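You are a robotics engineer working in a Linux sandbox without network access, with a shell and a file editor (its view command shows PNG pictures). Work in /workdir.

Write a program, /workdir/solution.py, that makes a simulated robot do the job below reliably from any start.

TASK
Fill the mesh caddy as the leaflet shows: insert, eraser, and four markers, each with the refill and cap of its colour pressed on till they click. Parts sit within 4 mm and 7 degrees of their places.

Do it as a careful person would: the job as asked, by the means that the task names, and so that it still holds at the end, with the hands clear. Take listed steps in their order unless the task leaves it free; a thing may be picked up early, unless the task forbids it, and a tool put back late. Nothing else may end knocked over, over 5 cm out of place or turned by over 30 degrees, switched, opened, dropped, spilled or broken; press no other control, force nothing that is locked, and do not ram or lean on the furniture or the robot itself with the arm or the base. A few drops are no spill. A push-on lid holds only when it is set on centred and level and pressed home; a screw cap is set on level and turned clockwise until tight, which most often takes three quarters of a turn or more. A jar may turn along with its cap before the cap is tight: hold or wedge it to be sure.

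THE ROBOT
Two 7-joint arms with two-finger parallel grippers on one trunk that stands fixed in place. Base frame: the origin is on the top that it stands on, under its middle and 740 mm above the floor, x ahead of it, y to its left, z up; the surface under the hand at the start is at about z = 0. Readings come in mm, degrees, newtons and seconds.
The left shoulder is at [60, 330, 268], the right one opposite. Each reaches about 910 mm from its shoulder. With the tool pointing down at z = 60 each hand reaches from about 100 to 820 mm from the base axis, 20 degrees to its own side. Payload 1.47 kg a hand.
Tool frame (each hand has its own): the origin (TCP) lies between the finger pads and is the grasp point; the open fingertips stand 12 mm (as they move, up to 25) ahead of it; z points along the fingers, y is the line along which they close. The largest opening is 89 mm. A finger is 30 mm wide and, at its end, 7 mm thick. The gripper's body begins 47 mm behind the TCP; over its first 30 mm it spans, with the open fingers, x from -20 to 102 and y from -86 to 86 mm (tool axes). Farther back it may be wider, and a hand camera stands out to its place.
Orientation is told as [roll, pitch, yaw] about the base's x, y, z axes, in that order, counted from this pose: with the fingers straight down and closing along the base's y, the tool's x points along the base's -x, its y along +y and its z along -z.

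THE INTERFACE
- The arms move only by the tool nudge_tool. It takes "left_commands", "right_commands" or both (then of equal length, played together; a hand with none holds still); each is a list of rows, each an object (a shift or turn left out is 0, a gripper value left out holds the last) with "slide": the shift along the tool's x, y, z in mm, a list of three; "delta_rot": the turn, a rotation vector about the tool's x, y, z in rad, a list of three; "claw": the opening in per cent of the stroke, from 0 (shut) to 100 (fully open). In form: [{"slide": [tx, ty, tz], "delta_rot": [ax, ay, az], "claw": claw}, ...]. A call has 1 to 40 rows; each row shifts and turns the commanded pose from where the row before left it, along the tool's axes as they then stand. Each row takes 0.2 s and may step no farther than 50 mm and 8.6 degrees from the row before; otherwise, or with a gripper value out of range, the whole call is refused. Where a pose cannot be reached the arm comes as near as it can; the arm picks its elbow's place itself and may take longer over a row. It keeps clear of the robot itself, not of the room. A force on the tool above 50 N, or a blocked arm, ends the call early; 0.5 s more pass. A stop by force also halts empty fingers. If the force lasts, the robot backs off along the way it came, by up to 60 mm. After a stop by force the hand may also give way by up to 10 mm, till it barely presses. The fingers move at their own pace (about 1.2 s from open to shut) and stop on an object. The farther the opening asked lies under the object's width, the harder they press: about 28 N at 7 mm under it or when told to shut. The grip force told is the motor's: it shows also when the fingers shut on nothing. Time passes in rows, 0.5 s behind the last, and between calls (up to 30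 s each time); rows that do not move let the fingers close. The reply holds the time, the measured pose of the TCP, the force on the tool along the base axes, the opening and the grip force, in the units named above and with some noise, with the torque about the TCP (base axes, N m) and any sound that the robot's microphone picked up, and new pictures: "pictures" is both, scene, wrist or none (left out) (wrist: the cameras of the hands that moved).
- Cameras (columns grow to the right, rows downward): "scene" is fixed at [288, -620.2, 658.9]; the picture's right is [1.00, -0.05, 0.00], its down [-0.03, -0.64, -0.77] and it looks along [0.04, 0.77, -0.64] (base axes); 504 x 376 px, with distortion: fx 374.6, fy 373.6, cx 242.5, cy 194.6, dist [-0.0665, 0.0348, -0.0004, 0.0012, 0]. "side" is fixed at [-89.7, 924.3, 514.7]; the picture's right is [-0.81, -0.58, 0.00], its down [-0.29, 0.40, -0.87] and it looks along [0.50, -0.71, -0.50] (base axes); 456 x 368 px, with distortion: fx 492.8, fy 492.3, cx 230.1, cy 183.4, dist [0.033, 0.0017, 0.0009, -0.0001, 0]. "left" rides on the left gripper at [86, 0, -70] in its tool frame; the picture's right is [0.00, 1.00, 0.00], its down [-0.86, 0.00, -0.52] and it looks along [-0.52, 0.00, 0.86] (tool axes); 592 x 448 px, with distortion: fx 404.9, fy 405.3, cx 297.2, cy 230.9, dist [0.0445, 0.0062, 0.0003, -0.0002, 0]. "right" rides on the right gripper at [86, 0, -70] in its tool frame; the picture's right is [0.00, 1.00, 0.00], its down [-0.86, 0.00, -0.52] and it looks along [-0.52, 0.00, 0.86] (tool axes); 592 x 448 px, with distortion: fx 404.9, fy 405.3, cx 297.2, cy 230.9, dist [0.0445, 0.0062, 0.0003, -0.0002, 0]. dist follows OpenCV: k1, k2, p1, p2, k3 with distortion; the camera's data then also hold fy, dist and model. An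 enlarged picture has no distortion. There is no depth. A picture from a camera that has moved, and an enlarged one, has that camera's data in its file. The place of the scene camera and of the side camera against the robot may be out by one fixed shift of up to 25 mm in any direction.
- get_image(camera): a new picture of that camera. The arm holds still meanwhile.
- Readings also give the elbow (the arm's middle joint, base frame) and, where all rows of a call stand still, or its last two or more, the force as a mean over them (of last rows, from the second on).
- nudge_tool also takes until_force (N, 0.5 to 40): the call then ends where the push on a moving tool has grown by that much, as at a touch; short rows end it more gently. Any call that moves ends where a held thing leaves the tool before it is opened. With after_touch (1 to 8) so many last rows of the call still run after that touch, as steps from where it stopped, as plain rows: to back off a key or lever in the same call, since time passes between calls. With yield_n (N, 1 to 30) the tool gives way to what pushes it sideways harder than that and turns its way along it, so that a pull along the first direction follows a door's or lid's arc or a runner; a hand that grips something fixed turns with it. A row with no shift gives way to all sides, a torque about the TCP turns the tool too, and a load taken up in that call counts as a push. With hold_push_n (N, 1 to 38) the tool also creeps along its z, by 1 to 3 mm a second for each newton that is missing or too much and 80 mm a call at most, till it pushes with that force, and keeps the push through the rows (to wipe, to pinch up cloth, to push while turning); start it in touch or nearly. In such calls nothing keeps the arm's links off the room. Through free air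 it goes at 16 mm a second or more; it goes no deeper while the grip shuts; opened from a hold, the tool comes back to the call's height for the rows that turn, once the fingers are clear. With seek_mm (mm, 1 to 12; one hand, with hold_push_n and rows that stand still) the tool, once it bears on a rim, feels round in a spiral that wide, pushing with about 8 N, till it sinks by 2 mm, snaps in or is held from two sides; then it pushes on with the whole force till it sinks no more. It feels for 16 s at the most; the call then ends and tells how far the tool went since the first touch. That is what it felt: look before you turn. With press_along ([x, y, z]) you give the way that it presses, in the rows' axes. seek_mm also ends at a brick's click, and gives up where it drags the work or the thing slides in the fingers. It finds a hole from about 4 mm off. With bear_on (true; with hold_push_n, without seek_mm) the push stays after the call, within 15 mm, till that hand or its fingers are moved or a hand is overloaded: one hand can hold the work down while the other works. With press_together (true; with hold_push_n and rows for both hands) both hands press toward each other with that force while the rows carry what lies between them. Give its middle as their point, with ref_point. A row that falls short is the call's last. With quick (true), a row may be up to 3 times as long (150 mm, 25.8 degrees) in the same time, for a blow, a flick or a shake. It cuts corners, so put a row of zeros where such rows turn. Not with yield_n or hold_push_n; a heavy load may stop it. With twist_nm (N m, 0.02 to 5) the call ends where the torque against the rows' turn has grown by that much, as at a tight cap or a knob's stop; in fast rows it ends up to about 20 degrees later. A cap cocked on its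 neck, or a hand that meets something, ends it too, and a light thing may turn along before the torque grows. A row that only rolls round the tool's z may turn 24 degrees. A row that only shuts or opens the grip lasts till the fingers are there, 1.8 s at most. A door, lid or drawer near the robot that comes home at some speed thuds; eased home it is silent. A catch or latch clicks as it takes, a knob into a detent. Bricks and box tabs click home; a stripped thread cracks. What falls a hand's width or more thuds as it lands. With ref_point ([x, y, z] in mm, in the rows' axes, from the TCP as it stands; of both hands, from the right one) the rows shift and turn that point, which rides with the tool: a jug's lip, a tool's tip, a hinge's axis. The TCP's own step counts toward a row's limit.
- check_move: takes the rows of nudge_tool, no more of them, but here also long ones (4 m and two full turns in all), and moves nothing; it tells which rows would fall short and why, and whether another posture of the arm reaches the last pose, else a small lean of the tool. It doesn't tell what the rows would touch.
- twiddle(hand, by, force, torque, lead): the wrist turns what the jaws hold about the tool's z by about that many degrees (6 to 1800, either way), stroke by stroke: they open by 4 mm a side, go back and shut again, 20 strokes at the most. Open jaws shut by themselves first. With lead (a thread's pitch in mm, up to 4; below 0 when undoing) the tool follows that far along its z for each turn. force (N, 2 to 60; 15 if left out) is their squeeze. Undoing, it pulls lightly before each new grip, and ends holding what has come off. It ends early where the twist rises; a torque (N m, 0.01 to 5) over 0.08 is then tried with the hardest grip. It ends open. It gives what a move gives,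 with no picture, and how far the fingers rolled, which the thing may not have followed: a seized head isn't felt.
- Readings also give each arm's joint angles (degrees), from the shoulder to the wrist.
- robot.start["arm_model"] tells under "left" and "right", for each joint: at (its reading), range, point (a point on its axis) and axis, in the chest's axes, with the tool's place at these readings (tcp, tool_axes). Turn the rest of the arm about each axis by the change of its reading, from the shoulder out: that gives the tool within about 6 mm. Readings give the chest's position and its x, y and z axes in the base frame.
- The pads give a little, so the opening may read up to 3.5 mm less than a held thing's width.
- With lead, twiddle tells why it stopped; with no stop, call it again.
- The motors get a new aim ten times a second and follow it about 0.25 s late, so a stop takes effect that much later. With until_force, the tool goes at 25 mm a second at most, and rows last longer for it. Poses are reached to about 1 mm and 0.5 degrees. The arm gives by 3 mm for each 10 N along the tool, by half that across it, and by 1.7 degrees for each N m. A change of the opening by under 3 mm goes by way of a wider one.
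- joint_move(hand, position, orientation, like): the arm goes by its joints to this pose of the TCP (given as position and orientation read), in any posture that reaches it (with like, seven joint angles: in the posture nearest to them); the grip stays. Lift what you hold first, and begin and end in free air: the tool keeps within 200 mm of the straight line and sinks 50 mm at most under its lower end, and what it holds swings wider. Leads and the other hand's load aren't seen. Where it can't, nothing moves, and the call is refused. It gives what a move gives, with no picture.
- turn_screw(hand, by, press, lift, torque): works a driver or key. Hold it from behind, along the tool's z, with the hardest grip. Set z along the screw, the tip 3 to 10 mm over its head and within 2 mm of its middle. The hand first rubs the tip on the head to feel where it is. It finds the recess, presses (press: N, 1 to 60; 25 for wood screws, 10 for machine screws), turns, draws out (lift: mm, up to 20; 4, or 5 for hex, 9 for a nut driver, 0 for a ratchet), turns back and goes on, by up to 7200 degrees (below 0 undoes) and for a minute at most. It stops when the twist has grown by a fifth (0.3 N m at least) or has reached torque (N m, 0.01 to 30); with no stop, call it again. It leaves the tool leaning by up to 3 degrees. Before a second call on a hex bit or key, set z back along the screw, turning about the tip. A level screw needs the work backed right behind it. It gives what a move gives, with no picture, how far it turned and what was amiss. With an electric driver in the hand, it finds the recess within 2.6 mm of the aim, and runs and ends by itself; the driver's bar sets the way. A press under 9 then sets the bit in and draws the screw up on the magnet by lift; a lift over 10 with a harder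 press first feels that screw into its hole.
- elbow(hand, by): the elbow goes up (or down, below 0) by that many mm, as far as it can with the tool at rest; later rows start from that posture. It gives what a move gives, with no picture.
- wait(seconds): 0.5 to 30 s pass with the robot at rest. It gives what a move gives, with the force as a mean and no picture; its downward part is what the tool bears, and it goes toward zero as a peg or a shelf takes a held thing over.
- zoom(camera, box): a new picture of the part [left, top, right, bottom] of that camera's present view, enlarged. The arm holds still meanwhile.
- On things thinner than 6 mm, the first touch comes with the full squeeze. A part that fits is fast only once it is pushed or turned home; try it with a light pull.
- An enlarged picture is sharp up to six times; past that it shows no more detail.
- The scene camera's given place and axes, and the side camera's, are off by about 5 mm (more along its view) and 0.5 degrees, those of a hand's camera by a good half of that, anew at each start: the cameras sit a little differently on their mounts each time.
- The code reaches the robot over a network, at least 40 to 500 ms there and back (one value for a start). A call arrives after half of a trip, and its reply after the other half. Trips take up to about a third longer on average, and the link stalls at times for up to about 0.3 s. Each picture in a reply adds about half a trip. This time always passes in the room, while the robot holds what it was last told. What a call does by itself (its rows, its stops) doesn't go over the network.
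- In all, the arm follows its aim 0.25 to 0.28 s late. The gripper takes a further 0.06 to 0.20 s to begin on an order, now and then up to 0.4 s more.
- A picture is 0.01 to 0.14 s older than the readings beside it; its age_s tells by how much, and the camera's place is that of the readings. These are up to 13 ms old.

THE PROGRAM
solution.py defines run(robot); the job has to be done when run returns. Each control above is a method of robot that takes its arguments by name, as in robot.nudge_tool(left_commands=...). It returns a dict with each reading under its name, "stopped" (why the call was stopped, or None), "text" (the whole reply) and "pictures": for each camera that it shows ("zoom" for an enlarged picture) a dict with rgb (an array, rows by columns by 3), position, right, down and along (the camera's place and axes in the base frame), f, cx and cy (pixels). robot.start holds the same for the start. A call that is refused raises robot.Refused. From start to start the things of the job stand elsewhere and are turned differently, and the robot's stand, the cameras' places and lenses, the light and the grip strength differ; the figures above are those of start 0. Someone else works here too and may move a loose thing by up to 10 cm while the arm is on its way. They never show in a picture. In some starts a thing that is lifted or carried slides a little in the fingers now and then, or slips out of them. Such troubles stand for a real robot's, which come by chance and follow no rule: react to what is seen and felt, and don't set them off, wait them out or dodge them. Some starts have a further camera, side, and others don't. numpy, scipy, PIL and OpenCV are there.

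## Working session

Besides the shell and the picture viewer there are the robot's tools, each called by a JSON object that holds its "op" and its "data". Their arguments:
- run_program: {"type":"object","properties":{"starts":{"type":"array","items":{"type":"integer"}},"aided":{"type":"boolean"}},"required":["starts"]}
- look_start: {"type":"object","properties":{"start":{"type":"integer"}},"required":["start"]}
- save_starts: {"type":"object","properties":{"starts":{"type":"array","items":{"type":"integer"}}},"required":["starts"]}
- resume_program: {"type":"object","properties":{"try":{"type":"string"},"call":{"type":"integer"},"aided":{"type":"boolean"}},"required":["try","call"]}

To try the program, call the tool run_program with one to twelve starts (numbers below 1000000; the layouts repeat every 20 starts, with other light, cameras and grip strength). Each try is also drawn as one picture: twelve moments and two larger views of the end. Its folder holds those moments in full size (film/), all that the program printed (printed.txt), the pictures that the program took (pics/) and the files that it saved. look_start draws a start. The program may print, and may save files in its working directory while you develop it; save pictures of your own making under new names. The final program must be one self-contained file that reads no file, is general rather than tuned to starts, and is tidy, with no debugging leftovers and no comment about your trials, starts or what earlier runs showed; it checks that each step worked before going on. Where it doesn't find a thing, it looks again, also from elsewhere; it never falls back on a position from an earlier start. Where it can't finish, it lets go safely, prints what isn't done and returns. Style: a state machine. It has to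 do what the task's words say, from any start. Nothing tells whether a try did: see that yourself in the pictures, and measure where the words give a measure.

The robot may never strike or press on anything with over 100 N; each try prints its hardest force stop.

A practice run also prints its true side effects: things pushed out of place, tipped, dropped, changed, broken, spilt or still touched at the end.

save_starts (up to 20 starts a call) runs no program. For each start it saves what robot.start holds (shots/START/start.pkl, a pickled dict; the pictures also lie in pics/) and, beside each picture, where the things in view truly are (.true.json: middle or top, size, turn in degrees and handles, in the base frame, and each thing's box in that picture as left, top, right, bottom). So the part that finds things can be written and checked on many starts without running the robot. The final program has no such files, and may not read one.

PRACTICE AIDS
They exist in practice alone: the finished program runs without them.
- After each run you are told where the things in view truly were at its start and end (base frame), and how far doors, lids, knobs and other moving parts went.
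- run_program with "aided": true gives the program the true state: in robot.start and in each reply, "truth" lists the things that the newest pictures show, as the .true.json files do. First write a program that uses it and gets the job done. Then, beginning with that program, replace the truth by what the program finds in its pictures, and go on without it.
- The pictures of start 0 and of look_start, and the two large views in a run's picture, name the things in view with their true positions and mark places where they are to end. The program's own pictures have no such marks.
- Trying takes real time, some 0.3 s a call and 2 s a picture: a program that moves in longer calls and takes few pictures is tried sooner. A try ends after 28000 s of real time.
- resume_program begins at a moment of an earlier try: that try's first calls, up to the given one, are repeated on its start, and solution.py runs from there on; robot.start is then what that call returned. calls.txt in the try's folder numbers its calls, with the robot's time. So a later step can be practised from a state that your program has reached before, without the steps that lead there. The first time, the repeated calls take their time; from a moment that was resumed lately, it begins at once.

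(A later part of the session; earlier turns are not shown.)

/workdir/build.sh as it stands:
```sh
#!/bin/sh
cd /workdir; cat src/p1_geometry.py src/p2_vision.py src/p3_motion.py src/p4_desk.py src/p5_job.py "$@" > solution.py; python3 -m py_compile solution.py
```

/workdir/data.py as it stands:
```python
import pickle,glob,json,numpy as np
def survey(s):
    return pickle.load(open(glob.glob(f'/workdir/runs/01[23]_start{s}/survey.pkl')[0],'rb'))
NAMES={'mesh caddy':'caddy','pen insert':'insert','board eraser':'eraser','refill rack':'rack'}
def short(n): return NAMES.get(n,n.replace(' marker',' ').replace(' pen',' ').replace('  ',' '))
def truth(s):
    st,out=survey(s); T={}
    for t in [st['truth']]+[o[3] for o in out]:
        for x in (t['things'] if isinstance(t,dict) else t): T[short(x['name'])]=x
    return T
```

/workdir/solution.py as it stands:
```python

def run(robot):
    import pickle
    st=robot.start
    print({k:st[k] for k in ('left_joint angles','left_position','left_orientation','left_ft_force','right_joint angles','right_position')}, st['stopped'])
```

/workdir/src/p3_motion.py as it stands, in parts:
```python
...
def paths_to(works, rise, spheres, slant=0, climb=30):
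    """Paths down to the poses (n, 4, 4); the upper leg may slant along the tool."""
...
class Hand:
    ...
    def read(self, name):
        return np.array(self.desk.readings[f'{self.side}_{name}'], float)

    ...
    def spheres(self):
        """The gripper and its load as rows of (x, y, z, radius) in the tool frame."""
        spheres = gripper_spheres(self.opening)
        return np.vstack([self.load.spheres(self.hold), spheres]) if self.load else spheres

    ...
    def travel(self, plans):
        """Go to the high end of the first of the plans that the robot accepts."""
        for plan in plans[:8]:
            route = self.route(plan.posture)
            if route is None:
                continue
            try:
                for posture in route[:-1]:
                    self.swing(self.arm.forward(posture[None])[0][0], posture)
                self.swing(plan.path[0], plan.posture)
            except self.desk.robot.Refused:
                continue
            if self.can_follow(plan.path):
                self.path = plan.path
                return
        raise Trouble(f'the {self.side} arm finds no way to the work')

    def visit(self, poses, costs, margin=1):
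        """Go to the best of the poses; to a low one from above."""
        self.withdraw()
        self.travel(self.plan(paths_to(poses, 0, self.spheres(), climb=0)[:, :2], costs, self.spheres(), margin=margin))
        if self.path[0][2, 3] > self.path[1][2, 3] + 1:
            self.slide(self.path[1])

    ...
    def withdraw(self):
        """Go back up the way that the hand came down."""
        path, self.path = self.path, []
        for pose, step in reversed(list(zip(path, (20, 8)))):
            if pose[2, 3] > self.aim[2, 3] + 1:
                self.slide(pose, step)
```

```bash
cd /workdir && cat src/p4_desk.py src/x_log.py
```

```text
# ---------------------------------------------------------------------- desk

# Rounds of camera places with the spots that they look at, for the left hand.
STATIONS = [
    [((330, 440, 440), (330, 440, 0)), ((360, 170, 440), (380, 170, 0)), ((270, 100, 430), (200, 100, 0))],
    [((230, 170, 400), (90, 170, 0)), ((240, 500, 400), (130, 470, 0))],
    [((350, 60, 440), (520, 60, 0)), ((420, 430, 440), (520, 430, 0)), ((330, 560, 440), (330, 660, 0))],
]
# What stands in for the things that have not been found yet.
UNSEEN = Thing('unseen', pose=frame([400, 0, 0]), pieces=[block(600, 1400, 0, 140)])
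UNSEEN_LEAFLET = Thing('unseen', pose=frame([700, 0, 0]), pieces=[block(300, 1400, 0, 270)])


def camera_poses(position, spot, pan=0):
    """Tool poses that put the camera there, looking at or beside the spot, for each roll of the picture."""
    first = along(position, unit(np.subtract(spot, position)), X)
    return np.array([first @ turn(Z, roll) for roll in range(0, 360, 15)]) @ turn(Y, pan) @ inverse(CAMERA_ON_TOOL)


class Desk:
    """The robot's hands and latest readings, and what is known of the things on the desk."""

    def __init__(self, robot):
        self.robot, self.readings, self.sounds = robot, robot.start, []
        self.hands = [Hand(self, side) for side in ('left', 'right')]
        self.leaflet, self.rack = Thing('leaflet', 'white'), Thing('rack', 'white')
        self.caddy, self.insert = Thing('caddy', 'black'), Thing('insert', 'black')
        self.eraser = Thing('eraser', 'yellow')
        self.barrels, self.refills, self.caps = (
            [Thing(kind, colour) for colour in COLOURS] for kind in ROUND)
        black, red, blue, green = self.refills
        # In the order of the search: each thing found helps to tell the later ones.
        self.things = [self.leaflet, self.caddy, self.insert, self.eraser, *self.caps, *self.barrels,
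                       red, self.rack, green, blue, black]
        self.seats = {}         # what a thing sits in, and its pose there
        self.last_poses = {}    # where lost things were
        self.views = []         # the pictures of the latest survey

    def call(self, control, **arguments):
        self.readings = getattr(self.robot, control)(**arguments)
        if self.readings.get('heard'):
            self.sounds.append(str(self.readings['heard']))
        return self.readings

    # What is known

    def known(self, ignore=None):
        return [thing for thing in self.things if thing.pose is not None and thing is not ignore]

    def unknown(self):
        loads = [hand.load for hand in self.hands]
        return [thing for thing in self.things
                if thing.pose is None and thing not in self.seats and thing not in loads]

    def missing(self):
        return [thing for thing in self.unknown() if thing not in (self.leaflet, self.rack)]

    def obstacles(self, ignore=None):
        return (self.known(ignore) + [UNSEEN] * bool(self.missing())
                + [UNSEEN_LEAFLET] * (self.leaflet.pose is None))

    def scenery(self, thing):
        """What may hide the thing or stand behind it in a picture."""
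        return [*self.known(thing), *MAST, *(hand.arm.column for hand in self.hands)]

    def riders(self, thing, pose=np.eye(4)):
        """Copies of all that sits in the thing, posed in its frame."""
        return [copy for rider, (base, seat) in self.seats.items() if base is thing
                for copy in (rider.at(pose @ seat), *self.riders(rider, pose @ seat))]

    def put(self, thing, pose):
        """Note a thing's pose, or None for one that is lost or taken; what sits in it goes along."""
        if pose is None and thing.pose is not None:
            self.last_poses[thing] = thing.pose
        if pose is not None and thing in self.seats:
            base = self.seats[thing][0]
            self.seats[thing] = base, inverse(base.pose) @ pose
        thing.pose = pose
        for rider, (base, seat) in list(self.seats.items()):
            if base is thing:
                self.put(rider, None if pose is None else pose @ seat)

    def seat(self, thing, base, pose):
        self.seats[thing] = base, pose
        self.put(thing, base.pose @ pose)

    def unseat(self, thing):
        self.seats.pop(thing, None)
        self.put(thing, None)

    # Looking

    def review(self, view):
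        """Correct the poses of the loose things that the view shows; return those that are gone."""
        gone = []
        for thing in self.known(self.leaflet):
            if thing not in self.seats and unit(view.pose[:3, 3] - thing.centre)[2] > 0.4:
                trial, match = confirm(thing, view, self.scenery(thing), 10)
                change = np.abs(apply(trial.pose - thing.pose, thing.vertices)).max()
                if match.share > 0.4 and match.support < LOST:
                    gone.append(thing)
                elif match.share > 0.4 and match.support > FOUND and view.hand.calibrated and change > 2.5:
                    self.put(thing, trial.pose)
        for thing in gone:
            self.put(thing, None)
        return gone

    def hints(self, thing):
        standing = [refill for refill in self.refills
                    if refill.pose is not None and refill.upright and refill not in self.seats]
        if thing is self.leaflet:
            return leaflet_poses()
        if thing is self.rack and standing:
            return rack_poses(standing[0])
        if thing.kind == 'refill' and self.rack.pose is not None:
            return slot_poses(self.rack)
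        if thing in self.last_poses and thing.kind not in ROUND:
            return poses_around(self.last_poses[thing])
        return ()

    def search(self, views, needed):
        for thing in 2 * self.unknown():
            if thing.pose is None:
                pose, quality = find(thing, views, self.scenery(thing), self.hints(thing), self.riders(thing))
                if quality > needed:
                    self.put(thing, pose)

    def look(self, hand):
        """Look from where the hand is; it is a trouble if something has been moved."""
        view = hand.view()
        gone = self.review(view)
        if gone:
            self.search([view], SURE)
            raise Trouble(f'the {gone[0].name} is not where it was')
        return view

    def survey(self):
        """Look over the desk from above, and from further places as long as something is missing."""
        self.views = []
        for stations in STATIONS:
            for hand in sorted((hand for hand in self.hands if not hand.load), key=Hand.parked):
                hand.other.park()
                hand.open_to(FULL_OPENING)
                for position, spot in np.array(stations) * hand.mirror:
                    poses = camera_poses(position, spot)
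                    hand.visit(poses, 8 * np.abs(poses[:, 0, 1]))
                    self.views.append(hand.view())
                    self.review(self.views[-1])
            self.search(self.views, FOUND)
            if not self.missing():
                return
        raise Trouble(f'the {self.missing()[0].name} is nowhere to be seen')

    def circle(self, hand, spot, sights, slopes):
        """Views of a spot from differing sides; `sights` lists their distances and pans."""
        hand.other.park()
        hand.open_to(FULL_OPENING)
        views, rays = [], [Z] + [Z + slope * heading(yaw) for slope in slopes for yaw in range(0, 360, 45)]
        for distance, pan in sights:
            poses = np.vstack([camera_poses(spot + distance * unit(ray), spot, pan) for ray in rays])
            taken = np.array([view.tool for view in views]).reshape(-1, 1, 4, 4)
            alike = (np.sum(taken[..., :3, :3] * poses[:, :3, :3], (-1, -2)) + 1) / 4
            hand.visit(poses, 25 * np.sum(alike ** 4, 0) + 10 * (1 + poses[:, 2, 2]), margin=35)
            views.append(self.look(hand) if hand.calibrated else hand.view())
        hand.withdraw()
        return views

    def calibrate(self, hand):
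        """Find how the camera sits on the hand, from near and far views of the insert's holes."""
        views = self.circle(hand, self.insert.point(0, 0, INSERT_HEIGHT),
                            [(290, 19), (185, -10), (185, 10), (290, -19), (185, 0), (185, 0)], (0.35, 0.7))
        trial, others = self.insert.at(self.insert.pose), self.scenery(self.insert)
        fit([trial], views, others, [16, 10, 6, 4, 3, 3, 3], hand=hand)
        if min(view.match(trial, others, 1.2).support for view in views) < SURE:
            hand.mount = np.eye(4)
            self.put(self.caddy if self.insert in self.seats else self.insert, None)
            raise Trouble(f'the views of the {hand.side} camera do not agree')
        hand.calibrated = True
        for view in self.views:
            if view.hand is hand:
                self.review(view)
        if self.caddy.pose is not None:
            self.put(self.insert, trial.pose)

    def measure_caddy(self, hand):
        """Find exactly where the caddy is; a big load will hide it from the camera."""
        views = self.circle(hand, self.caddy.centre, 3 * [(280, 0)], (0.25,))
        if self.refine(self.caddy, views, NEARLY_STILL).support < FOUND:
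            self.put(self.caddy, None)
            raise Trouble('the caddy is not where it was')

    def refine(self, thing, views, spread):
        """Fit a thing closely to the views; return how well the last one bears it out."""
        trial, others = thing.at(thing.pose), self.scenery(thing)
        fit([trial], views, others, views[-1].reaches(trial, 1.5 * spread[0]), spread)
        match = views[-1].match(trial, others)
        if match.support > FOUND:
            self.put(thing, trial.pose)
        return match

    def refine_hold(self, view):
        """See how the load sits in the fingers now; return how far it has slid or swung, in mm."""
        load, held, others = view.load, view.load.pose, self.scenery(None)
        pivot = view.tool @ frame((fingertip(view.hand.opening) - 10) * Z)

        def fitted(pose, spread):
            load.pose = pose
            fit([load], [view], others, view.reaches(load, 4), spread, pivot)
            return view.match(load, others, 3).support, load.pose

        def change(pose):
            return np.linalg.norm(apply(pose - held, load.vertices), axis=1).max()

        support, pose = fitted(held, GRIPPED)
        if support < FOUND or change(pose) > 2:
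            slides = np.mgrid[-15:16:3, :1, -9:22:3, :1, -40:41:4, :1].reshape(6, -1).T
            poses = pivot @ np.array([twist(slide) for slide in slides]) @ inverse(pivot) @ held
            starts = [held, *poses[distinct(load, poses, likeness(view, load, poses), 6, 4)]]
            tries = [(support, pose), *(fitted(start, SLIDING) for start in starts)]
            support, pose = max(tries, key=lambda result: result[0] - 0.01 * change(result[1]))
        load.pose = pose if support > LOST else held
        view.hand.hold = inverse(view.tool) @ load.pose
        return change(load.pose)


# ---- dev logging (never in the final file)
import time, pickle, traceback
_L = open('log.txt', 'w'); _truth = {}; _views = []; _T0 = time.time()
_NAMES = {'mesh caddy': 'caddy', 'pen insert': 'insert', 'board eraser': 'eraser', 'refill rack': 'rack'}
def _short(n): return _NAMES.get(n, n.replace(' marker', ' ').replace(' pen', ' ').replace('  ', ' '))
def log(*a): print(*a, file=_L, flush=True)
def _r(v, n=1): return str(np.round(np.asarray(v, float), n).tolist()).replace(' ', '')
def _err(th):
    t = _truth.get(th.name)
    if t is None or th.pose is None: return ''
    e = th.centre - t['centre']
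    if th.kind in ROUND: extra = f"tilt {angle_between(th.axis, Z):.1f}/{t['tilt']}"
    else: extra = f"yaw {(np.degrees(np.arctan2(th.pose[1,0], th.pose[0,0])) - t['yaw'] + 90) % 180 - 90:.1f} tilt {t['tilt']}"
    return f'ERR{_r(e)} {extra}'
class _Robot:
    def __init__(s, robot): s._r = robot; s.n = 0; s.start = robot.start; s.Refused = robot.Refused; s.pic = 0
    def __getattr__(s, name):
        def f(**k):
            try: r = getattr(s._r, name)(**k)
            except s.Refused as e: log('    REFUSED', name, str(e)[:200]); raise
            s.n += 1
            if name == 'zoom':
                _truth.clear(); _truth.update({_short(t['name']): t for t in r.get('truth') or []}); s.pic += 1
            if r.get('stopped') or r.get('heard'): log(f'    #{s.n} {name} t={r.get("clock")} stopped={str(r.get("stopped"))[:110]} heard={r.get("heard")}')
            if 'would fall short' in r['text'] or 'out of reach' in r['text']: log('    TEXT', r['text'][-300:].replace('\n', ' '))
            return r
        return f
def _wrap(cls, name, after):
    f = getattr(cls, name)
    def g(self, *a, **k):
        r = f(self, *a, **k); after(self, r, *a, **k); return r
    setattr(cls, name, g)
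def _save(hand, view):
    d = hand.desk
    _views.append(dict(n=d.robot.pic, call=d.robot.n, side=hand.side, reported=view.reported, mount=hand.mount, opening=hand.opening, focal=view.focal, centre=view.centre,
                       hold=hand.hold if hand.load else None, load=hand.load and hand.load.name, things={t.name: t.pose for t in d.known()}, truth=dict(_truth),
                       png=cv2.imencode('.png', np.clip(view.rgb * 120, 0, 255).astype(np.uint8))[1]))
_wrap(Hand, 'view', _save)
_wrap(Desk, 'refine', lambda s, m, th, v, sp: log(f'    v{s.robot.pic} refine {th.name} {_r(m, 2)} {_r(th.centre) if th.pose is not None else None} {_err(th)}'))
_f = Desk.refine_hold
def _rh(s, view):
    h0 = view.hand.hold; e0 = _err(view.load); r = _f(s, view)
    log(f'    v{s.robot.pic} hold {r:.2f} change {_r(untwist(view.hand.hold @ inverse(h0))[[0, 2, 4]])} before {e0} after {_err(view.load)}'); return r
Desk.refine_hold = _rh
_wrap(Desk, 'calibrate', lambda s, r, h: log(f'    mount {h.side} {_r(untwist(h.mount), 2)} {_err(s.insert)}'))
_wrap(Desk, 'search', lambda s, r, v, n: log('    search', len(v), 'unknown', [t.name for t in s.unknown()]))
_wrap(Desk, 'review', lambda s, r, v: r and log(f'    v{s.robot.pic} gone', [t.name for t in r]))
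_wrap(Hand, 'settle', lambda s, r, p: log(f'    settle {_r((apply(s.aim, p) - apply(s.pose, p))[0])}'))
def _state(name):
    f = getattr(Job, name)
    def g(self):
        h = self.hand; d = self.desk
        info = f"{self.step.part.name} {h.side} w={h.opening} F={_r(h.read('ft_force'))}" if h else ''
        if name in ('lower', 'press', 'release') and h.load: info += f' over={self.height_over_seat():.1f} misses={self.misses}'
        if name in ('lift', 'align') and h.load: a = h.hold[:3, 2]; info += f' lean={np.degrees(np.arctan2(a[0], -a[2])):.0f}'
        log(f"#{d.robot.n} t={d.readings['clock']} r={time.time() - _T0:.0f} {name} {info}")
        try: return f(self)
        except Trouble as e: log('  TROUBLE', e); raise
    setattr(Job, name, g)
for _n in ('survey', 'choose', 'calibrate', 'approach', 'examine', 'measure', 'put_back', 'grip', 'lift', 'carry', 'align', 'lower', 'press', 'release', 'inspect', 'recover', 'finish', 'give_up'):
    if hasattr(Job, _n): _state(_n)
def run(robot):
    try: Job(_Robot(robot)).run()
    except Exception: log(traceback.format_exc()); print('CRASH', traceback.format_exc()[-400:])
    pickle.dump(_views, open('views.pkl', 'wb'))
```

```bash
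cd /workdir && cat src/p5_job.py
```

```text
# ----------------------------------------------------------------------- job

# width: between the pads. upright, lying: where along the part the pads take it, as a
# height and its growth with the tool's lean. entry: how far over its seat it first meets
# what takes it. inside: how far over its seat it is surely in. drops: how far over its
# seat it may be let go to keep the fingers clear. play: the step of a search for the hole.
Handling = namedtuple('Handling', 'width upright lying entry inside drops play')
HANDLING = {
    'insert': Handling(46, (38, 15), None, 40, 28, (2, 4, 6, 10), 0.8),
    'barrel': Handling(20.5, (62, 11), (54, 30), 52, 38, (0, 4, 10, 20), 2),
    'refill': Handling(16.4, (67.7, 5), (76, 0), 66, 54, (0, 10, 25), 1.3),
    'cap': Handling(22.2, (25, 0), (12, 21), 38, 12, (0,), 1.5),
    'eraser': Handling(50, (18, 10), None, 20, 4, (), 1),
}
CLICKING = ('refill', 'cap')
FINGER_ROOM, LIFT, HOVER = 10, 45, 6
HARDEST_PUSH = 20
MOST_SETBACKS = 8
# Where to try next after meeting a rim, in steps of the play along the tool's x and y.
SEARCH = [(0, 0), (0, 0), (1, 0), (-1, 0), (0, 1), (0, -1), (2, 0), (-2, 0), (1, 1), (-1, -1), (1, -1), (-1, 1)]

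Step = namedtuple('Step', 'part base seat')


def spins(part):
    """The turns about its axis that leave a part looking the same."""
    return np.array([turn(Z, angle) for angle in range(0, 360, 15 if part.kind in ROUND else 180)])


def gripper_around(part):
    """The spheres of the gripper, both shut on the part and opened from it."""
    width = HANDLING[part.kind].width
    return np.vstack([gripper_spheres(width)[:-12], gripper_spheres(width + FINGER_ROOM)])


def grasps(part):
    """The ways to take a part, cheapest first: a cost, the tool's pose on it, and its spins.

    The tool leans in the plane of the pads; a lean below 0 brings the camera lower.
    """
    handling = HANDLING[part.kind]
    tool = TOOL_DOWN @ frame(-fingertip(handling.width) * Z)
    if part.upright:
        for cost, lean in ((0, 0), (2, -15), (4, 15), (5, -30), (9, 30), (10, -45), (16, 45), (18, -60)):
            height = np.dot(handling.upright, [1, abs(np.sin(np.radians(lean)))])
            yield cost, frame(height * Z) @ turn(Y, lean) @ tool, spins(part)
    elif handling.lying:
        for cost, lean in ((0, -40), (1, -50), (2, -30), (3, -60), (6, -75), (10, -90), (16, 90), (16, 75)):
            side = np.sign(lean)
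            corner = [-side * (handling.width / 2 - 1.5), 0,
                      np.dot(handling.lying, [1, abs(np.sin(np.radians(lean)))])]
            spin = inverse(part.pose) @ along(part.pose[:3, 3], part.axis, side * Z)
            yield cost, frame(corner) @ turn(Y, lean) @ tool @ frame(-side * PAD_HALF_WIDTH * X), spin[None]


def landings(step):
    """The poses, in the frame of its base, in which a part may be let go, with their costs."""
    if step.part.kind != 'eraser':
        return [(3 * drop, frame(drop * Z) @ step.seat) for drop in HANDLING[step.part.kind].drops]
    # The gripper has to lean away from the markers: the outer edge is set down first.
    edge = frame(-step.part.size[1] / 2 * Y)
    return [(roll - 16, step.seat @ frame(2 * Y) @ edge @ turn(X, roll) @ inverse(edge))
            for roll in (16, 19, 22, 26)]


class Job:
    """The state machine: each state is a method that returns the next state."""

    def __init__(self, robot):
        desk = self.desk = Desk(robot)
        self.stages = [
            [Step(desk.insert, desk.caddy, frame([0, COMPARTMENT_Y, CADDY_FLOOR]))],
            [Step(barrel, desk.insert, frame(x * X)) for barrel, x in zip(desk.barrels, HOLES)],
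            [Step(refill, barrel, frame((BARREL_LENGTH - REFILL_COLLAR) * Z))
             for refill, barrel in zip(desk.refills, desk.barrels)],
            [Step(cap, barrel, frame(BARREL_SHOULDER * Z)) for cap, barrel in zip(desk.caps, desk.barrels)],
            [Step(desk.eraser, desk.caddy, frame([0, TRAY_Y, CADDY_FLOOR]))],
        ]
        self.done = set()
        self.setbacks = 0       # since the last step was done
        self.step = self.hand = self.plans = None
        self.planned = None     # the part's pose for which the plans were made
        self.grasp = None       # the tool's pose in the frame of the part to be taken
        self.landing = None     # the part's pose in the frame of its base when it is let go
        self.misses = 0         # how often the part has met a rim
        self.clicked = False

    def run(self):
        state = self.begin
        while state:
            try:
                state = state()
            except (Trouble, self.desk.robot.Refused) as trouble:
                print(f'Setback: {trouble}.')
                self.setbacks += 1
                state = self.recover if self.setbacks <= MOST_SETBACKS else self.give_up

    # Plans

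    def plan_taking(self, hand, part, grasp, turns):
        gripper, load = gripper_around(part), part.spheres(inverse(grasp))
        works = part.pose @ turns @ grasp
        paths = [paths_to(works, LIFT * Z, np.vstack([gripper, load]), slant) for slant in (0, 1.2)]
        return hand.plan(np.vstack(paths), np.repeat([0., 3], len(works)), gripper, load, part)

    def paths_to_seat(self, step, hold, poses):
        """The tool's paths for poses of the part in the frame of its base."""
        rise = HANDLING[step.part.kind].entry + HOVER - (poses[:, 2, 3] - step.seat[2, 3]).clip(0, 25)
        works = step.base.pose @ poses @ inverse(hold)
        return paths_to(works, np.outer(rise, step.base.axis), step.part.spheres(hold))

    def plan_seating(self, hand, step, hold):
        costs, poses = zip(*landings(step))
        turns = spins(step.part)
        paths = self.paths_to_seat(step, hold, np.vstack([pose @ turns for pose in poses]))
        return hand.plan(paths, np.repeat(costs, len(turns)), gripper_around(step.part),
                         step.part.spheres(hold), step.part)

    def best_way(self, step):
        """The hand and the plans for taking the part so that it can also be seated, or None."""
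        best, least = None, np.inf
        for hand in sorted(self.desk.hands, key=lambda hand: -step.part.centre[1] * hand.mirror[1]):
            for cost, grasp, turns in grasps(step.part):
                cost += 0.02 * np.linalg.norm(step.part.centre - hand.arm.shoulder)
                taking = cost + 20 < least and self.plan_taking(hand, step.part, grasp, turns)
                if taking and cost + taking[0].cost + 10 < least:
                    seating = self.plan_seating(hand, step, inverse(grasp))
                    if seating and cost + taking[0].cost + seating[0].cost < least:
                        best, least = (hand, taking), cost + taking[0].cost + seating[0].cost
        return best

    def open_steps(self):
        """What is left of the first unfinished stage, the seats that are hardest to reach first."""
        for stage in self.stages:
            steps = [step for step in stage if step.part not in self.done]
            if steps:
                side = sum(step.part.centre[1] for step in steps)
                shoulder = self.desk.hands[int(side < 0)].arm.shoulder
                return sorted(steps, key=lambda step: -np.linalg.norm((step.base.pose @ step.seat)[:3, 3] - shoulder))
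        return []

    # Checks

    def holds_part(self):
        return abs(self.hand.opening - HANDLING[self.step.part.kind].width) < 4.5

    def check_grip(self):
        if not self.holds_part():
            raise Trouble(f'the {self.step.part.name} is not in the fingers')

    def height_over_seat(self):
        seat = self.step.base.pose @ self.step.seat
        return (self.hand.pose @ self.hand.hold - seat)[:3, 3] @ self.step.base.axis

    def come_down(self, pose):
        if not self.hand.slide(pose, 5, guard=5):
            raise Trouble(f'the {self.hand.side} hand met something on its way down')

    # States

    def begin(self):
        for hand in self.desk.hands:
            hand.rise(290)
        return self.survey

    def survey(self):
        self.desk.survey()
        return self.resume()

    def choose(self):
        """Pick the next part, the hand for it and the way to take it."""
        if self.desk.missing():
            return self.survey
        steps = self.open_steps()
        if not steps:
            return self.finish
        for self.step in steps:
            way = self.best_way(self.step)
            if way:
                (self.hand, self.plans), self.planned = way, self.step.part.pose
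                if self.uncalibrated():
                    return self.calibrate
                return self.measure if self.step.base is self.desk.caddy else self.approach
        raise Trouble(f'there is no way to take and seat the {steps[0].part.name}')

    def uncalibrated(self):
        """The hands whose cameras have to be calibrated now, while the insert's holes are free."""
        return [hand for hand in self.desk.hands
                if not hand.calibrated and (hand is self.hand or self.desk.insert in self.done)]

    def calibrate(self):
        for hand in self.uncalibrated():
            self.desk.calibrate(hand)
        return self.choose

    def measure(self):
        self.desk.measure_caddy(self.hand)
        return self.approach

    def approach(self):
        """Come down to just over the part and see exactly where it is."""
        hand, part = self.hand, self.step.part
        hand.other.park()
        hand.travel(self.plans)
        hand.open_to(HANDLING[part.kind].width + FINGER_ROOM)
        planned, path = self.planned, hand.path
        views = [self.desk.look(hand)]
        self.come_down((part.pose @ inverse(planned) @ path)[1])
        views.append(self.desk.look(hand))
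        if self.desk.refine(part, views, NEARLY_STILL).support < FOUND:
            self.desk.unseat(part)
            raise Trouble(f'the {part.name} is not where it was')
        self.grasp = inverse(planned) @ path[-1]
        hand.path = part.pose @ inverse(planned) @ path
        if np.isinf(hand.crowding(hand.path[None], gripper_around(part), ignore=part, margin=0)[0]):
            raise Trouble(f'there is too little room around the {part.name}')
        return self.grip

    def grip(self):
        hand, part = self.hand, self.step.part
        work = hand.path[-1]
        self.come_down(work + 0.2 * (hand.path[1] - work))
        hand.settle(fingertip(hand.opening) * Z[None])
        if not hand.slide(work, 2, guard=4) and hand.pose[2, 3] - work[2, 3] > 3:
            raise Trouble(f'the fingers met something at the {part.name}')
        hand.open_to(0)
        self.check_grip()
        # The pads centre and align the part; only the error in their plane remains.
        error = untwist(inverse(hand.pose) @ work) * [1, 0, 1, 0, 1, 0]
        hand.load, hand.hold = part, twist(error) @ inverse(self.grasp)
        resting = part in self.desk.seats and part.kind in CLICKING
        self.desk.unseat(part)
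        self.misses, self.clicked = 0, False
        self.desk.sounds.clear()
        return self.press if resting else self.lift

    def lift(self):
        self.hand.withdraw()
        self.check_grip()
        return self.carry

    def carry(self):
        hand, step = self.hand, self.step
        hand.other.park()
        hand.travel(self.plan_seating(hand, step, hand.hold))
        self.check_grip()
        self.landing = inverse(step.base.pose) @ hand.path[-1] @ hand.hold
        self.sight()
        self.come_down(hand.path[1] + 0.5 * (hand.path[0] - hand.path[1]))
        self.sight()
        self.come_down(hand.path[1])
        return self.align

    def sight(self):
        """See how the part sits in the fingers and where its base is, and lay the path anew."""
        hand, step = self.hand, self.step
        self.check_grip()
        view = self.desk.look(hand)
        if self.desk.refine_hold(view) > 4:
            raise Trouble(f'the {step.part.name} has slid in the fingers')
        if step.base is self.desk.caddy:
            match = confirm(step.base, view, self.desk.scenery(step.base), 3)[1]
        else:
            match = self.desk.refine(step.base, [view], NEARLY_STILL)
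        if match.share > 0.15 and match.support < LOST:
            self.desk.put(self.desk.caddy, None)
            raise Trouble(f'the {step.base.name} is not where it was')
        paths = self.paths_to_seat(step, hand.hold, self.landing[None])
        if np.isinf(hand.crowding(paths, gripper_around(step.part), margin=-1)[0]):
            raise Trouble(f'there is too little room to seat the {step.part.name} as it is held')
        hand.path = paths[0]

    def align(self):
        """Bring the part exactly over its seat."""
        hand, part = self.hand, self.step.part
        self.sight()
        sideways = unit(hand.aim[:3, 1] * [1, 1, 0])
        offset = np.dot(SEARCH[self.misses], [np.cross(sideways, Z), sideways])
        hand.path = frame(HANDLING[part.kind].play * offset) @ hand.path
        hand.slide(hand.path[1], 5)
        ends = np.outer([-1, 1], [0 if part.kind in ROUND else part.size[0] / 2, 0, 0])
        hand.settle(apply(hand.hold, ends))
        return self.lower

    def lower(self):
        """Feel the part into its seat."""
        hand, part = self.hand, self.step.part
        handling, (_, near, work) = HANDLING[part.kind], hand.path
        way = work - near
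        inside = near + way * min((handling.entry + HOVER - handling.inside) / np.linalg.norm(way), 1)
        self.desk.sounds.clear()
        if hand.slide(inside, 1, guard=3):
            hand.slide(work, 2, guard=3)
        self.check_grip()
        if hand.aim[2, 3] > inside[2, 3] + 2:
            hand.slide(near, 5)
            self.misses += 1
            if self.misses == len(SEARCH):
                self.misses = 0
                raise Trouble(f'the {part.name} does not go into the {self.step.base.name}')
            return self.align
        reaches_seat = self.landing[2, 3] < self.step.seat[2, 3] + 1
        return self.press if part.kind in CLICKING and reaches_seat else self.release

    def press(self):
        """Push the part down by small steps, and straight, until it clicks."""
        hand, down = self.hand, -self.step.base.axis
        for _ in range(25):
            self.clicked = any(word in sound for sound in self.desk.sounds for word in ('snap', 'click'))
            if self.clicked or -hand.read('ft_force') @ down > HARDEST_PUSH or self.height_over_seat() < -5:
                break
            drift = (hand.aim - hand.pose)[:3, 3]
            hand.slide(frame(down) @ hand.aim, lead=0.7 * (drift - down * (drift @ down)))
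        hand.slide(frame(down * (down @ (hand.pose - hand.aim)[:3, 3])) @ hand.aim, 2)
        return self.release

    def release(self):
        hand, step = self.hand, self.step
        hand.open_to(HANDLING[step.part.kind].width + FINGER_ROOM)
        hand.load = None
        self.desk.seat(step.part, step.base, step.seat)
        hand.slide(frame(LIFT * step.base.axis) @ hand.aim, 5)
        return self.inspect

    def inspect(self):
        """See whether the part sits as it should."""
        hand, step = self.hand, self.step
        part, view = step.part, self.desk.look(hand)
        hand.withdraw()
        if self.desk.refine(part, [view], JUST_SEATED).support < FOUND and not self.clicked:
            self.desk.unseat(part)
            raise Trouble(f'the {part.name} is not in the {step.base.name}')
        error = untwist(inverse(step.seat) @ self.desk.seats[part][1])
        if not (self.clicked if part.kind in CLICKING else error[2] < 3 and np.abs(error[3:]).max() < 5):
            raise Trouble(f'the {part.name} is not home in the {step.base.name}')
        self.desk.seat(part, step.base, step.seat)
        self.done.add(part)
        self.setbacks = 0
        return self.choose

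    def recover(self):
        """Get clear of the work and find out what the setback has left behind."""
        hand = self.hand
        if hand:
            if hand.load and not self.holds_part():
                hand.load = None
            if not hand.load:
                hand.open_to(HANDLING[self.step.part.kind].width + FINGER_ROOM)
            hand.withdraw()
        return self.survey if self.desk.missing() else self.resume()

    def resume(self):
        """After a setback a marker's part is tried again as it is held, but not for ever."""
        if not (self.hand and self.hand.load):
            return self.choose
        return self.put_back if self.step.base is self.desk.caddy or self.setbacks % 3 == 0 else self.carry

    def put_back(self):
        """Set the part down where it was taken."""
        hand, part = self.hand, self.step.part
        origin, turns, drops = self.desk.last_poses[part], spins(part), np.array([0, 4, 10])
        works = np.vstack([frame(drop * Z) @ origin @ turns @ inverse(hand.hold) for drop in drops])
        hand.other.park()
        hand.travel(hand.plan(paths_to(works, LIFT * Z, hand.spheres()), np.repeat(5. * drops, len(turns)),
                              gripper_around(part), part.spheres(hand.hold)))
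        self.come_down(hand.path[1])
        hand.settle(hand.hold[None, :3, 3])
        hand.slide(hand.path[2], 2, guard=3)
        hand.open_to(HANDLING[part.kind].width + FINGER_ROOM)
        hand.load = None
        self.desk.put(part, origin)
        hand.withdraw()
        return self.choose

    def finish(self):
        for hand in self.desk.hands:
            hand.park()
        print('The caddy is filled.')

    def give_up(self):
        left = [step.part.name for stage in self.stages for step in stage if step.part not in self.done]
        print(f'Not done: {", ".join(left)}.')


def run(robot):
    Job(robot).run()
```

```bash
cd /workdir && cat dev.py show.py dry.py summ.py; ls runs
```

```text
import sys,time,pickle; sys.path.insert(0,'/workdir')
from data import *
import cv2
for _f in ('p1_geometry','p2_vision','p3_motion','p4_desk','p5_job'): exec(compile(open(f'/workdir/src/{_f}.py').read(),f'/workdir/src/{_f}.py','exec'))
class FH:
    def __init__(s,side): s.side=side; s.mount=np.eye(4); s.opening=88.8; s.calibrated=False; s.load=None
def load_views(s):
    st,out=survey(s); H={k:FH(k) for k in ('left','right')}
    return [View(o[2],H[o[0]]) for o in out],H,st
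def true_thing(n,t):
    kind=n.split()[-1]; col={'caddy':'black','insert':'black','eraser':'yellow','rack':'white','leaflet':'white'}.get(kind,n.split()[0])
    th=Thing(kind,col); c=np.array(t['centre'])
    if kind=='leaflet':
        th.pose=frame([c[0],c[1],0])@turn(Z,t['yaw'])@frame([0,-96.5,6])@turn(X,LT); return th
    R=turn(Z,t['yaw'])@turn(X,t['tilt'])
    th.pose=frame(c)@R@frame(-th.middle); return th
def draw(view,things,others=(),k=2):
    im=cv2.resize(np.clip(view.rgb[...,::-1]*140,0,255).astype(np.uint8),None,fx=k,fy=k,interpolation=cv2.INTER_CUBIC)
    al=[t for t in list(things)+list(others) if t.pose is not None]
    for t in things:
        if t.pose is None: continue
        o=view.outline(t,[x for x in al if x is not t])
        if len(o.points)==0: continue
        px=view.project(apply(t.pose,o.points)); e,f=view.edges(t,o,3)
        for p,q,ff in zip(px,e,f):
            ok=ff and np.linalg.norm(p-q)<1.5
            cv2.circle(im,tuple(((p+.5)*k*16-8).astype(int)),12,(0,255,0) if ok else (0,0,255),-1,cv2.LINE_AA,4)
    for pc in view.fingers.pieces:
        h=cv2.convexHull((view.project(apply(view.fingers.pose,pc.vertices))*k).astype(np.int32)); cv2.polylines(im,[h],True,(255,255,0),1)
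    return im
COLS=[Thing('column',pose=frame([60,y,0]),pieces=[drum(66,[(0,0),(15,0)]),drum(48,[(15,0),(268,0)])]) for y in (330,-330)]
LT=60
def crop(view,th,others,px=300,k=None):
    p=view.project(apply(th.pose,th.vertices)); c=(p.min(0)+p.max(0))/2; r=np.ptp(p,axis=0).max()/2+12
    k=px/(2*r); im=draw(view,[th],others,k=k)
    return cv2.getRectSubPix(im,(px,px),tuple(map(float,(c+.5)*k)))
import glob
KIND=lambda n:(n.split()[-1],{'caddy':'black','insert':'black','eraser':'yellow','rack':'white','leaflet':'white'}.get(n,n.split()[0]))
def logged(run):
    """views of a logged run: dict n -> View with .things (belief), .true, .rec"""
    out={}
    for r in pickle.load(open(glob.glob(f'/workdir/runs/{run}/views.pkl')[0],'rb')):
        h=FH(r['side']); h.mount=r['mount']; h.opening=r['opening']; h.calibrated=not np.allclose(h.mount,np.eye(4))
        if r['load']: h.load=Thing(*KIND(r['load'])); h.hold=r['hold']
        P=r['reported']; rgb=cv2.imdecode(r['png'],1)
        v=View(dict(position=P[:3,3],right=P[:3,0],down=P[:3,1],along=P[:3,2],f=r['focal'],cx=r['centre'][0],cy=r['centre'][1],rgb=rgb),h)
        v.rgb=rgb.astype(np.float32)/120; v.rec=r
        v.things={n:Thing(*KIND(n),p) for n,p in r['things'].items()}
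        v.true={n:true_thing(n,t) for n,t in r['truth'].items() if 'box' not in n}
        out[r['n']]=v
    return out
def sheet(ims,cols,name='v/a.png'):
    ims=list(ims)
    while len(ims)%cols: ims.append(ims[0]*0)
    cv2.imwrite('/workdir/'+name,np.vstack([np.hstack(ims[i:i+cols]) for i in range(0,len(ims),cols)]))
exec(open('/workdir/dev.py').read())
V=logged(sys.argv[1]); ims=[]; k=1 if len(sys.argv)>3 else 2
for n in map(int,sys.argv[2:]):
    v=V[n]; im=draw(v,list(v.things.values())+([v.load] if v.load else []),MAST+COLS,k=k); cv2.putText(im,str(n),(5,20),0,.7,(255,255,255),2); ims.append(im)
sheet(ims,min(2,len(ims)))
exec(open('/workdir/dev.py').read())
class FR:
    class Refused(Exception): pass
def lean_of(T,axis): return round(np.degrees(np.arctan2(T[:3,0]@axis,-T[:3,2]@axis)))
for s in map(int,sys.argv[1:]):
    st,out=survey(s); T=truth(s); r=FR(); r.start=st; job=Job(r); d=job.desk
    for t in d.things:
        if t.name in T: t.pose=true_thing(t.name,T[t.name]).pose
        else: print('no truth',t.name)
    msg=[]; t0=time.time()
    while True:
        steps=job.open_steps()
        if not steps: break
        for step in steps:
            w=job.best_way(step)
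            if w: break
            msg.append('!'+step.part.name)
        if w:
            h,pl=w; hold=inverse(pl[0].path[-1])@step.part.pose
            se=job.plan_seating(h,step,hold)
            drop=(inverse(step.base.pose@step.seat)@se[0].path[-1]@hold)[2,3] if se else -1
            msg.append(f"{step.part.name[:3]}{step.part.kind[0].upper()}:{h.side[0]}{lean_of(pl[0].path[-1],step.part.axis)}/{pl[0].cost:.0f}/{se[0].cost if se else -1:.0f}"+(f"^{drop:.0f}" if abs(drop)>.5 else ''))
        d.seat(step.part,step.base,step.seat); job.done.add(step.part)
    print(s,f'{time.time()-t0:.0f}s',' '.join(msg),flush=True)
import json,glob,pickle
for s in range(20):
    T={}
    for f in glob.glob(f'shots/{s}/pics/*.true.json'):
        for t in json.load(open(f))['things']: T[t['name']]=t
    st=pickle.load(open(f'shots/{s}/start.pkl','rb'))
    o=[]
    for n in sorted(T, key=lambda n:n.split()[::-1]):
        t=T[n]
        if n.endswith('refill'): continue
        nn=n.replace(' marker barrel','B').replace(' pen cap','C').replace('black','k').replace('blue','b').replace('green','g').replace('red','r').split()[-1]
        c=t['centre']
        o.append(f"{nn}({c[0]:.0f},{c[1]:.0f}" + (f",{t['yaw']:.0f}" if not nn.endswith('C') or t['tilt'] else '') + (' LYING' if nn.endswith('C') and t['tilt'] else '')+(f" T{t['tilt']}" if not nn.endswith('C') and not nn.endswith('B') and t['tilt'] else '')+(f" T{t['tilt']}" if nn.endswith('B') and t['tilt']!=90 else '')+')')
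    print(s,len(st['pictures']),' '.join(o))
002_start0
003_start0
004_start0
005_start0
006_start0
007_start0
008_start0
009_start0
010_start0
011_start0
012_start0
012_start1
012_start2
012_start3
012_start4
012_start5
012_start6
012_start7
012_start8
012_start9
013_start10
013_start11
013_start12
013_start13
013_start14
013_start15
013_start16
013_start17
013_start18
013_start19
014_start0
015_start0
015_start3
016_start0
017_start0
```

```bash
cd /workdir && python3 - <<'E'
import re
p='src/p3_motion.py'; s=open(p).read()
s=s.replace('''        """Go to the high end of the first of the plans that the robot accepts."""
        for plan in plans[:8]:''','''        """Go to the high end of the first of the plans that the robot accepts."""
        self.withdraw()
        for plan in plans[:8]:''')
s=s.replace('''        self.withdraw()
        self.travel(self.plan(paths_to(poses, 0, self.spheres(), climb=0)[:, :2], costs, self.spheres(), margin=margin))
''','''        paths = paths_to(poses, 0, self.spheres(), climb=0)[:, :2]
        self.travel(self.plan(paths, costs, self.spheres(), margin=margin))
''')
open(p,'w').write(s)
E
./build.sh src/x_log.py
```

```text
(no output)
```

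{"op": "run_program", "data": {"starts": [0,2,4,5], "aided": true}}

```text
start 0: the program ran to its end; ended at 497 s after 342 calls; force stops 0; side effects: pen blue is still touched; picture: runs/018_start0/film.png
truly, at the start (base frame, mm): mesh caddy middle [378.0, 79.0, 22.0], turned 40.0 degrees; pen insert middle [274.0, -200.0, 26.0], turned 177.0 degrees; board eraser middle [378.0, 556.0, 16.0], turned 22.0 degrees; black marker barrel middle [359.0, 315.0, 10.0], turned 102.0 degrees; red marker barrel middle [304.0, 459.0, 10.0], turned 106.0 degrees; blue marker barrel middle [294.0, 234.0, 10.0], turned 67.0 degrees; green marker barrel middle [266.0, 378.0, 10.0], turned 87.0 degrees; black refill middle [451.0, -144.0, 51.0], turned -85.0 degrees; black pen cap middle [222.0, 140.0, 23.0], turned 90.0 degrees; red refill middle [444.0, -60.0, 51.0], turned -85.0 degrees; red pen cap middle [237.0, 68.0, 23.0], turned -52.0 degrees; blue refill middle [455.0, -186.0, 51.0], turned -85.0 degrees; blue pen cap middle [388.0, -273.0, 23.0], turned -37.0 degrees; green refill middle [448.0, -102.0, 51.0], turned -85.0 degrees; green pen cap middle [126.0, 34.0, 23.0], turned -62.0 degrees; leaflet middle [614.0, 150.0, 133.0], turned -87.0 degrees
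truly, at the end (base frame, mm): mesh caddy middle [378.0, 79.0, 22.0], turned 40.0 degrees; pen insert middle [358.0, 104.0, 30.0], turned -140.0 degrees; board eraser middle [378.0, 556.0, 16.0], turned 22.0 degrees; black marker barrel middle [359.0, 315.0, 10.0], turned 102.0 degrees; red marker barrel middle [304.0, 459.0, 10.0], turned 106.0 degrees; blue marker barrel middle [390.0, -124.0, 185.0], turned -27.0 degrees; green marker barrel middle [398.0, 138.0, 52.0], turned 145.0 degrees; black refill middle [451.0, -144.0, 51.0], turned -85.0 degrees; black pen cap middle [222.0, 140.0, 23.0], turned 90.0 degrees; red refill middle [444.0, -60.0, 51.0], turned -85.0 degrees; red pen cap middle [237.0, 68.0, 23.0], turned -52.0 degrees; blue refill middle [455.0, -186.0, 51.0], turned -85.0 degrees; blue pen cap middle [388.0, -273.0, 23.0], turned -37.0 degrees; green refill middle [448.0, -102.0, 51.0], turned -85.0 degrees; green pen cap middle [126.0, 34.0, 23.0], turned -62.0 degrees; refill rack middle [449.0, -123.0, 18.0], turned -85.0 degrees
Setback: the green barrel is not where it was.
Setback: the left arm finds no way to the work.
Setback: the left arm finds no way to the work.
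Setback: the left arm finds no way to the work.
Setback: the left arm finds no way to the work.
Setback: the left arm finds no way to the work.
Setback: the left arm finds no way to the work.
Setback: the left arm finds no way to the work.
Setback: the left arm finds no way to the work.
Setback: the left arm finds no way to the work.
Not done: black barrel, red barrel, blue barrel, black refill, red refill, blue refill, green refill, black cap, red cap, blue cap, green cap, eraser.

start 2: the program ran to its end; ended at 758 s after 574 calls; force stops 0; side effects: none; picture: runs/018_start2/film.png
truly, at the start (base frame, mm): mesh caddy middle [327.0, -63.0, 22.0], turned 105.0 degrees; pen insert middle [429.0, -271.0, 26.0], turned -86.0 degrees; board eraser middle [452.0, 212.0, 16.0], turned 138.0 degrees; black marker barrel middle [285.0, 154.0, 10.0], turned 89.0 degrees; red marker barrel middle [336.0, 327.0, 10.0], turned 112.0 degrees; blue marker barrel middle [280.0, 94.0, 10.0], turned 110.0 degrees; green marker barrel middle [297.0, 244.0, 10.0], turned 102.0 degrees; black refill middle [341.0, -279.0, 51.0], turned -84.0 degrees; black pen cap middle [172.0, -325.0, 11.0], turned 74.0 degrees; red refill middle [332.0, -195.0, 51.0], turned -84.0 degrees; red pen cap middle [426.0, -455.0, 23.0], turned -133.0 degrees; blue refill middle [345.0, -320.0, 51.0], turned -84.0 degrees; blue pen cap middle [201.0, -261.0, 23.0], turned 118.0 degrees; green refill middle [337.0, -237.0, 51.0], turned -84.0 degrees; green pen cap middle [135.0, -88.0, 23.0], turned -128.0 degrees; refill rack middle [339.0, -258.0, 18.0], turned -84.0 degrees
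truly, at the end (base frame, mm): mesh caddy middle [327.0, -63.0, 22.0], turned 105.0 degrees; pen insert middle [295.0, -72.0, 30.0], turned -76.0 degrees; board eraser middle [452.0, 212.0, 16.0], turned 138.0 degrees; black marker barrel middle [309.0, -124.0, 52.0], turned -151.0 degrees; red marker barrel middle [300.0, -90.0, 52.0], turned -105.0 degrees; blue marker barrel middle [290.0, -55.0, 52.0], turned -102.0 degrees; green marker barrel middle [282.0, -18.0, 52.0], turned -105.0 degrees; black refill middle [309.0, -124.0, 80.0], turned -45.0 degrees; black pen cap middle [172.0, -325.0, 11.0], turned 74.0 degrees; red refill middle [300.0, -90.0, 80.0], turned -70.0 degrees; red pen cap middle [426.0, -455.0, 23.0], turned -133.0 degrees; blue refill middle [290.0, -55.0, 80.0], turned -60.0 degrees; blue pen cap middle [201.0, -261.0, 23.0], turned 118.0 degrees; green refill middle [282.0, -18.0, 80.0], turned -74.0 degrees; green pen cap middle [282.0, -18.0, 112.0], turned 171.0 degrees; refill rack middle [338.0, -258.0, 18.0], turned -84.0 degrees
Setback: the left arm finds no way to the work.
Setback: the left arm finds no way to the work.
Setback: the left arm finds no way to the work.
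Setback: the left arm finds no way to the work.
Setback: the left arm finds no way to the work.
Setback: the left arm finds no way to the work.
Setback: the left arm finds no way to the work.
Setback: the left arm finds no way to the work.
Setback: the left arm finds no way to the work.
Not done: black cap, red cap, blue cap, eraser.

start 4: the program ran to its end; ended at 690 s after 484 calls; force stops 0; side effects: none; picture: runs/018_start4/film.png
truly, at the start (base frame, mm): mesh caddy middle [270.0, 8.0, 22.0], turned 82.0 degrees; pen insert middle [467.0, -136.0, 26.0], turned 89.0 degrees; board eraser middle [486.0, 26.0, 16.0], turned 127.0 degrees; black marker barrel middle [346.0, 202.0, 10.0], turned 90.0 degrees; red marker barrel middle [417.0, 377.0, 10.0], turned 68.0 degrees; blue marker barrel middle [357.0, 148.0, 10.0], turned 90.0 degrees; green marker barrel middle [351.0, 268.0, 10.0], turned 72.0 degrees; black refill middle [349.0, -229.0, 51.0], turned -93.0 degrees; black pen cap middle [109.0, -133.0, 23.0], turned -28.0 degrees; red refill middle [354.0, -145.0, 51.0], turned -93.0 degrees; red pen cap middle [274.0, -280.0, 23.0], turned -83.0 degrees; blue refill middle [347.0, -271.0, 51.0], turned -93.0 degrees; blue pen cap middle [322.0, -441.0, 23.0], turned -79.0 degrees; green refill middle [351.0, -187.0, 51.0], turned -93.0 degrees; green pen cap middle [280.0, -323.0, 23.0], turned 88.0 degrees; refill rack middle [350.0, -208.0, 18.0], turned -93.0 degrees
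truly, at the end (base frame, mm): mesh caddy middle [270.0, 8.0, 22.0], turned 82.0 degrees; pen insert middle [467.0, -136.0, 26.0], turned 89.0 degrees; board eraser middle [486.0, 26.0, 16.0], turned 127.0 degrees; black marker barrel middle [346.0, 202.0, 10.0], turned 90.0 degrees; red marker barrel middle [417.0, 377.0, 10.0], turned 68.0 degrees; blue marker barrel middle [357.0, 148.0, 10.0], turned 90.0 degrees; green marker barrel middle [351.0, 268.0, 10.0], turned 72.0 degrees; black refill middle [349.0, -229.0, 51.0], turned -93.0 degrees; black pen cap middle [109.0, -133.0, 23.0], turned -28.0 degrees; red refill middle [354.0, -145.0, 51.0], turned -93.0 degrees; red pen cap middle [274.0, -280.0, 23.0], turned -83.0 degrees; blue refill middle [347.0, -271.0, 51.0], turned -93.0 degrees; blue pen cap middle [322.0, -441.0, 23.0], turned -79.0 degrees; green refill middle [351.0, -187.0, 51.0], turned -93.0 degrees; green pen cap middle [280.0, -323.0, 23.0], turned 88.0 degrees; refill rack middle [350.0, -208.0, 18.0], turned -93.0 degrees
Setback: the views of the right camera do not agree.
Setback: the views of the right camera do not agree.
Setback: the views of the right camera do not agree.
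Setback: the views of the right camera do not agree.
Setback: the views of the right camera do not agree.
Setback: the views of the right camera do not agree.
Setback: the views of the right camera do not agree.
Setback: the views of the right camera do not agree.
Setback: the views of the right camera do not agree.
Not done: insert, black barrel, red barrel, blue barrel, green barrel, black refill, red refill, blue refill, green refill, black cap, red cap, blue cap, green cap, eraser.

start 5: the program ran to its end; ended at 990 s after 602 calls; force stops 0; side effects: none; picture: runs/018_start5/film.png
truly, at the start (base frame, mm): mesh caddy middle [430.0, 103.0, 22.0], turned -69.0 degrees; pen insert middle [235.0, 140.0, 26.0], turned -153.0 degrees; board eraser middle [511.0, 359.0, 16.0], turned 32.0 degrees; black marker barrel middle [445.0, 258.0, 10.0], turned 102.0 degrees; red marker barrel middle [289.0, 448.0, 10.0], turned 105.0 degrees; blue marker barrel middle [278.0, 271.0, 10.0], turned 96.0 degrees; green marker barrel middle [237.0, 351.0, 10.0], turned 110.0 degrees; black refill middle [343.0, -172.0, 51.0], turned -94.0 degrees; black pen cap middle [127.0, -212.0, 23.0], turned -37.0 degrees; red refill middle [349.0, -88.0, 51.0], turned -94.0 degrees; red pen cap middle [485.0, -167.0, 23.0], turned -36.0 degrees; blue refill middle [340.0, -214.0, 51.0], turned -94.0 degrees; blue pen cap middle [164.0, -113.0, 23.0], turned -2.0 degrees; green refill middle [346.0, -130.0, 51.0], turned -94.0 degrees; green pen cap middle [439.0, -94.0, 23.0], turned -90.0 degrees; refill rack middle [345.0, -151.0, 18.0], turned -94.0 degrees
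truly, at the end (base frame, mm): mesh caddy middle [430.0, 103.0, 22.0], turned -69.0 degrees; pen insert middle [460.0, 116.0, 30.0], turned -69.0 degrees; board eraser middle [511.0, 359.0, 16.0], turned 32.0 degrees; black marker barrel middle [441.0, 167.0, 52.0], turned -70.0 degrees; red marker barrel middle [454.0, 134.0, 52.0], turned -85.0 degrees; blue marker barrel middle [466.0, 98.0, 52.0], turned -85.0 degrees; green marker barrel middle [480.0, 64.0, 52.0], turned 96.0 degrees; black refill middle [441.0, 167.0, 80.0], turned -71.0 degrees; black pen cap middle [127.0, -212.0, 23.0], turned -37.0 degrees; red refill middle [454.0, 134.0, 80.0], turned -73.0 degrees; red pen cap middle [485.0, -167.0, 23.0], turned -36.0 degrees; blue refill middle [466.0, 98.0, 80.0], turned -71.0 degrees; blue pen cap middle [164.0, -113.0, 23.0], turned -2.0 degrees; green refill middle [480.0, 64.0, 80.0], turned -85.0 degrees; green pen cap middle [439.0, -94.0, 23.0], turned -90.0 degrees; refill rack middle [345.0, -151.0, 18.0], turned -94.0 degrees
Setback: the left hand was held up.
Setback: the insert has slid in the fingers.
Setback: the left arm finds no way to the work.
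Setback: the left arm finds no way to the work.
Setback: the left arm finds no way to the work.
Setback: the left arm finds no way to the work.
Setback: the left arm finds no way to the work.
Setback: the left arm finds no way to the work.
Setback: the left arm finds no way to the work.
Setback: the left arm finds no way to the work.
Setback: the left arm finds no way to the work.
Not done: black cap, red cap, blue cap, green cap, eraser.
```

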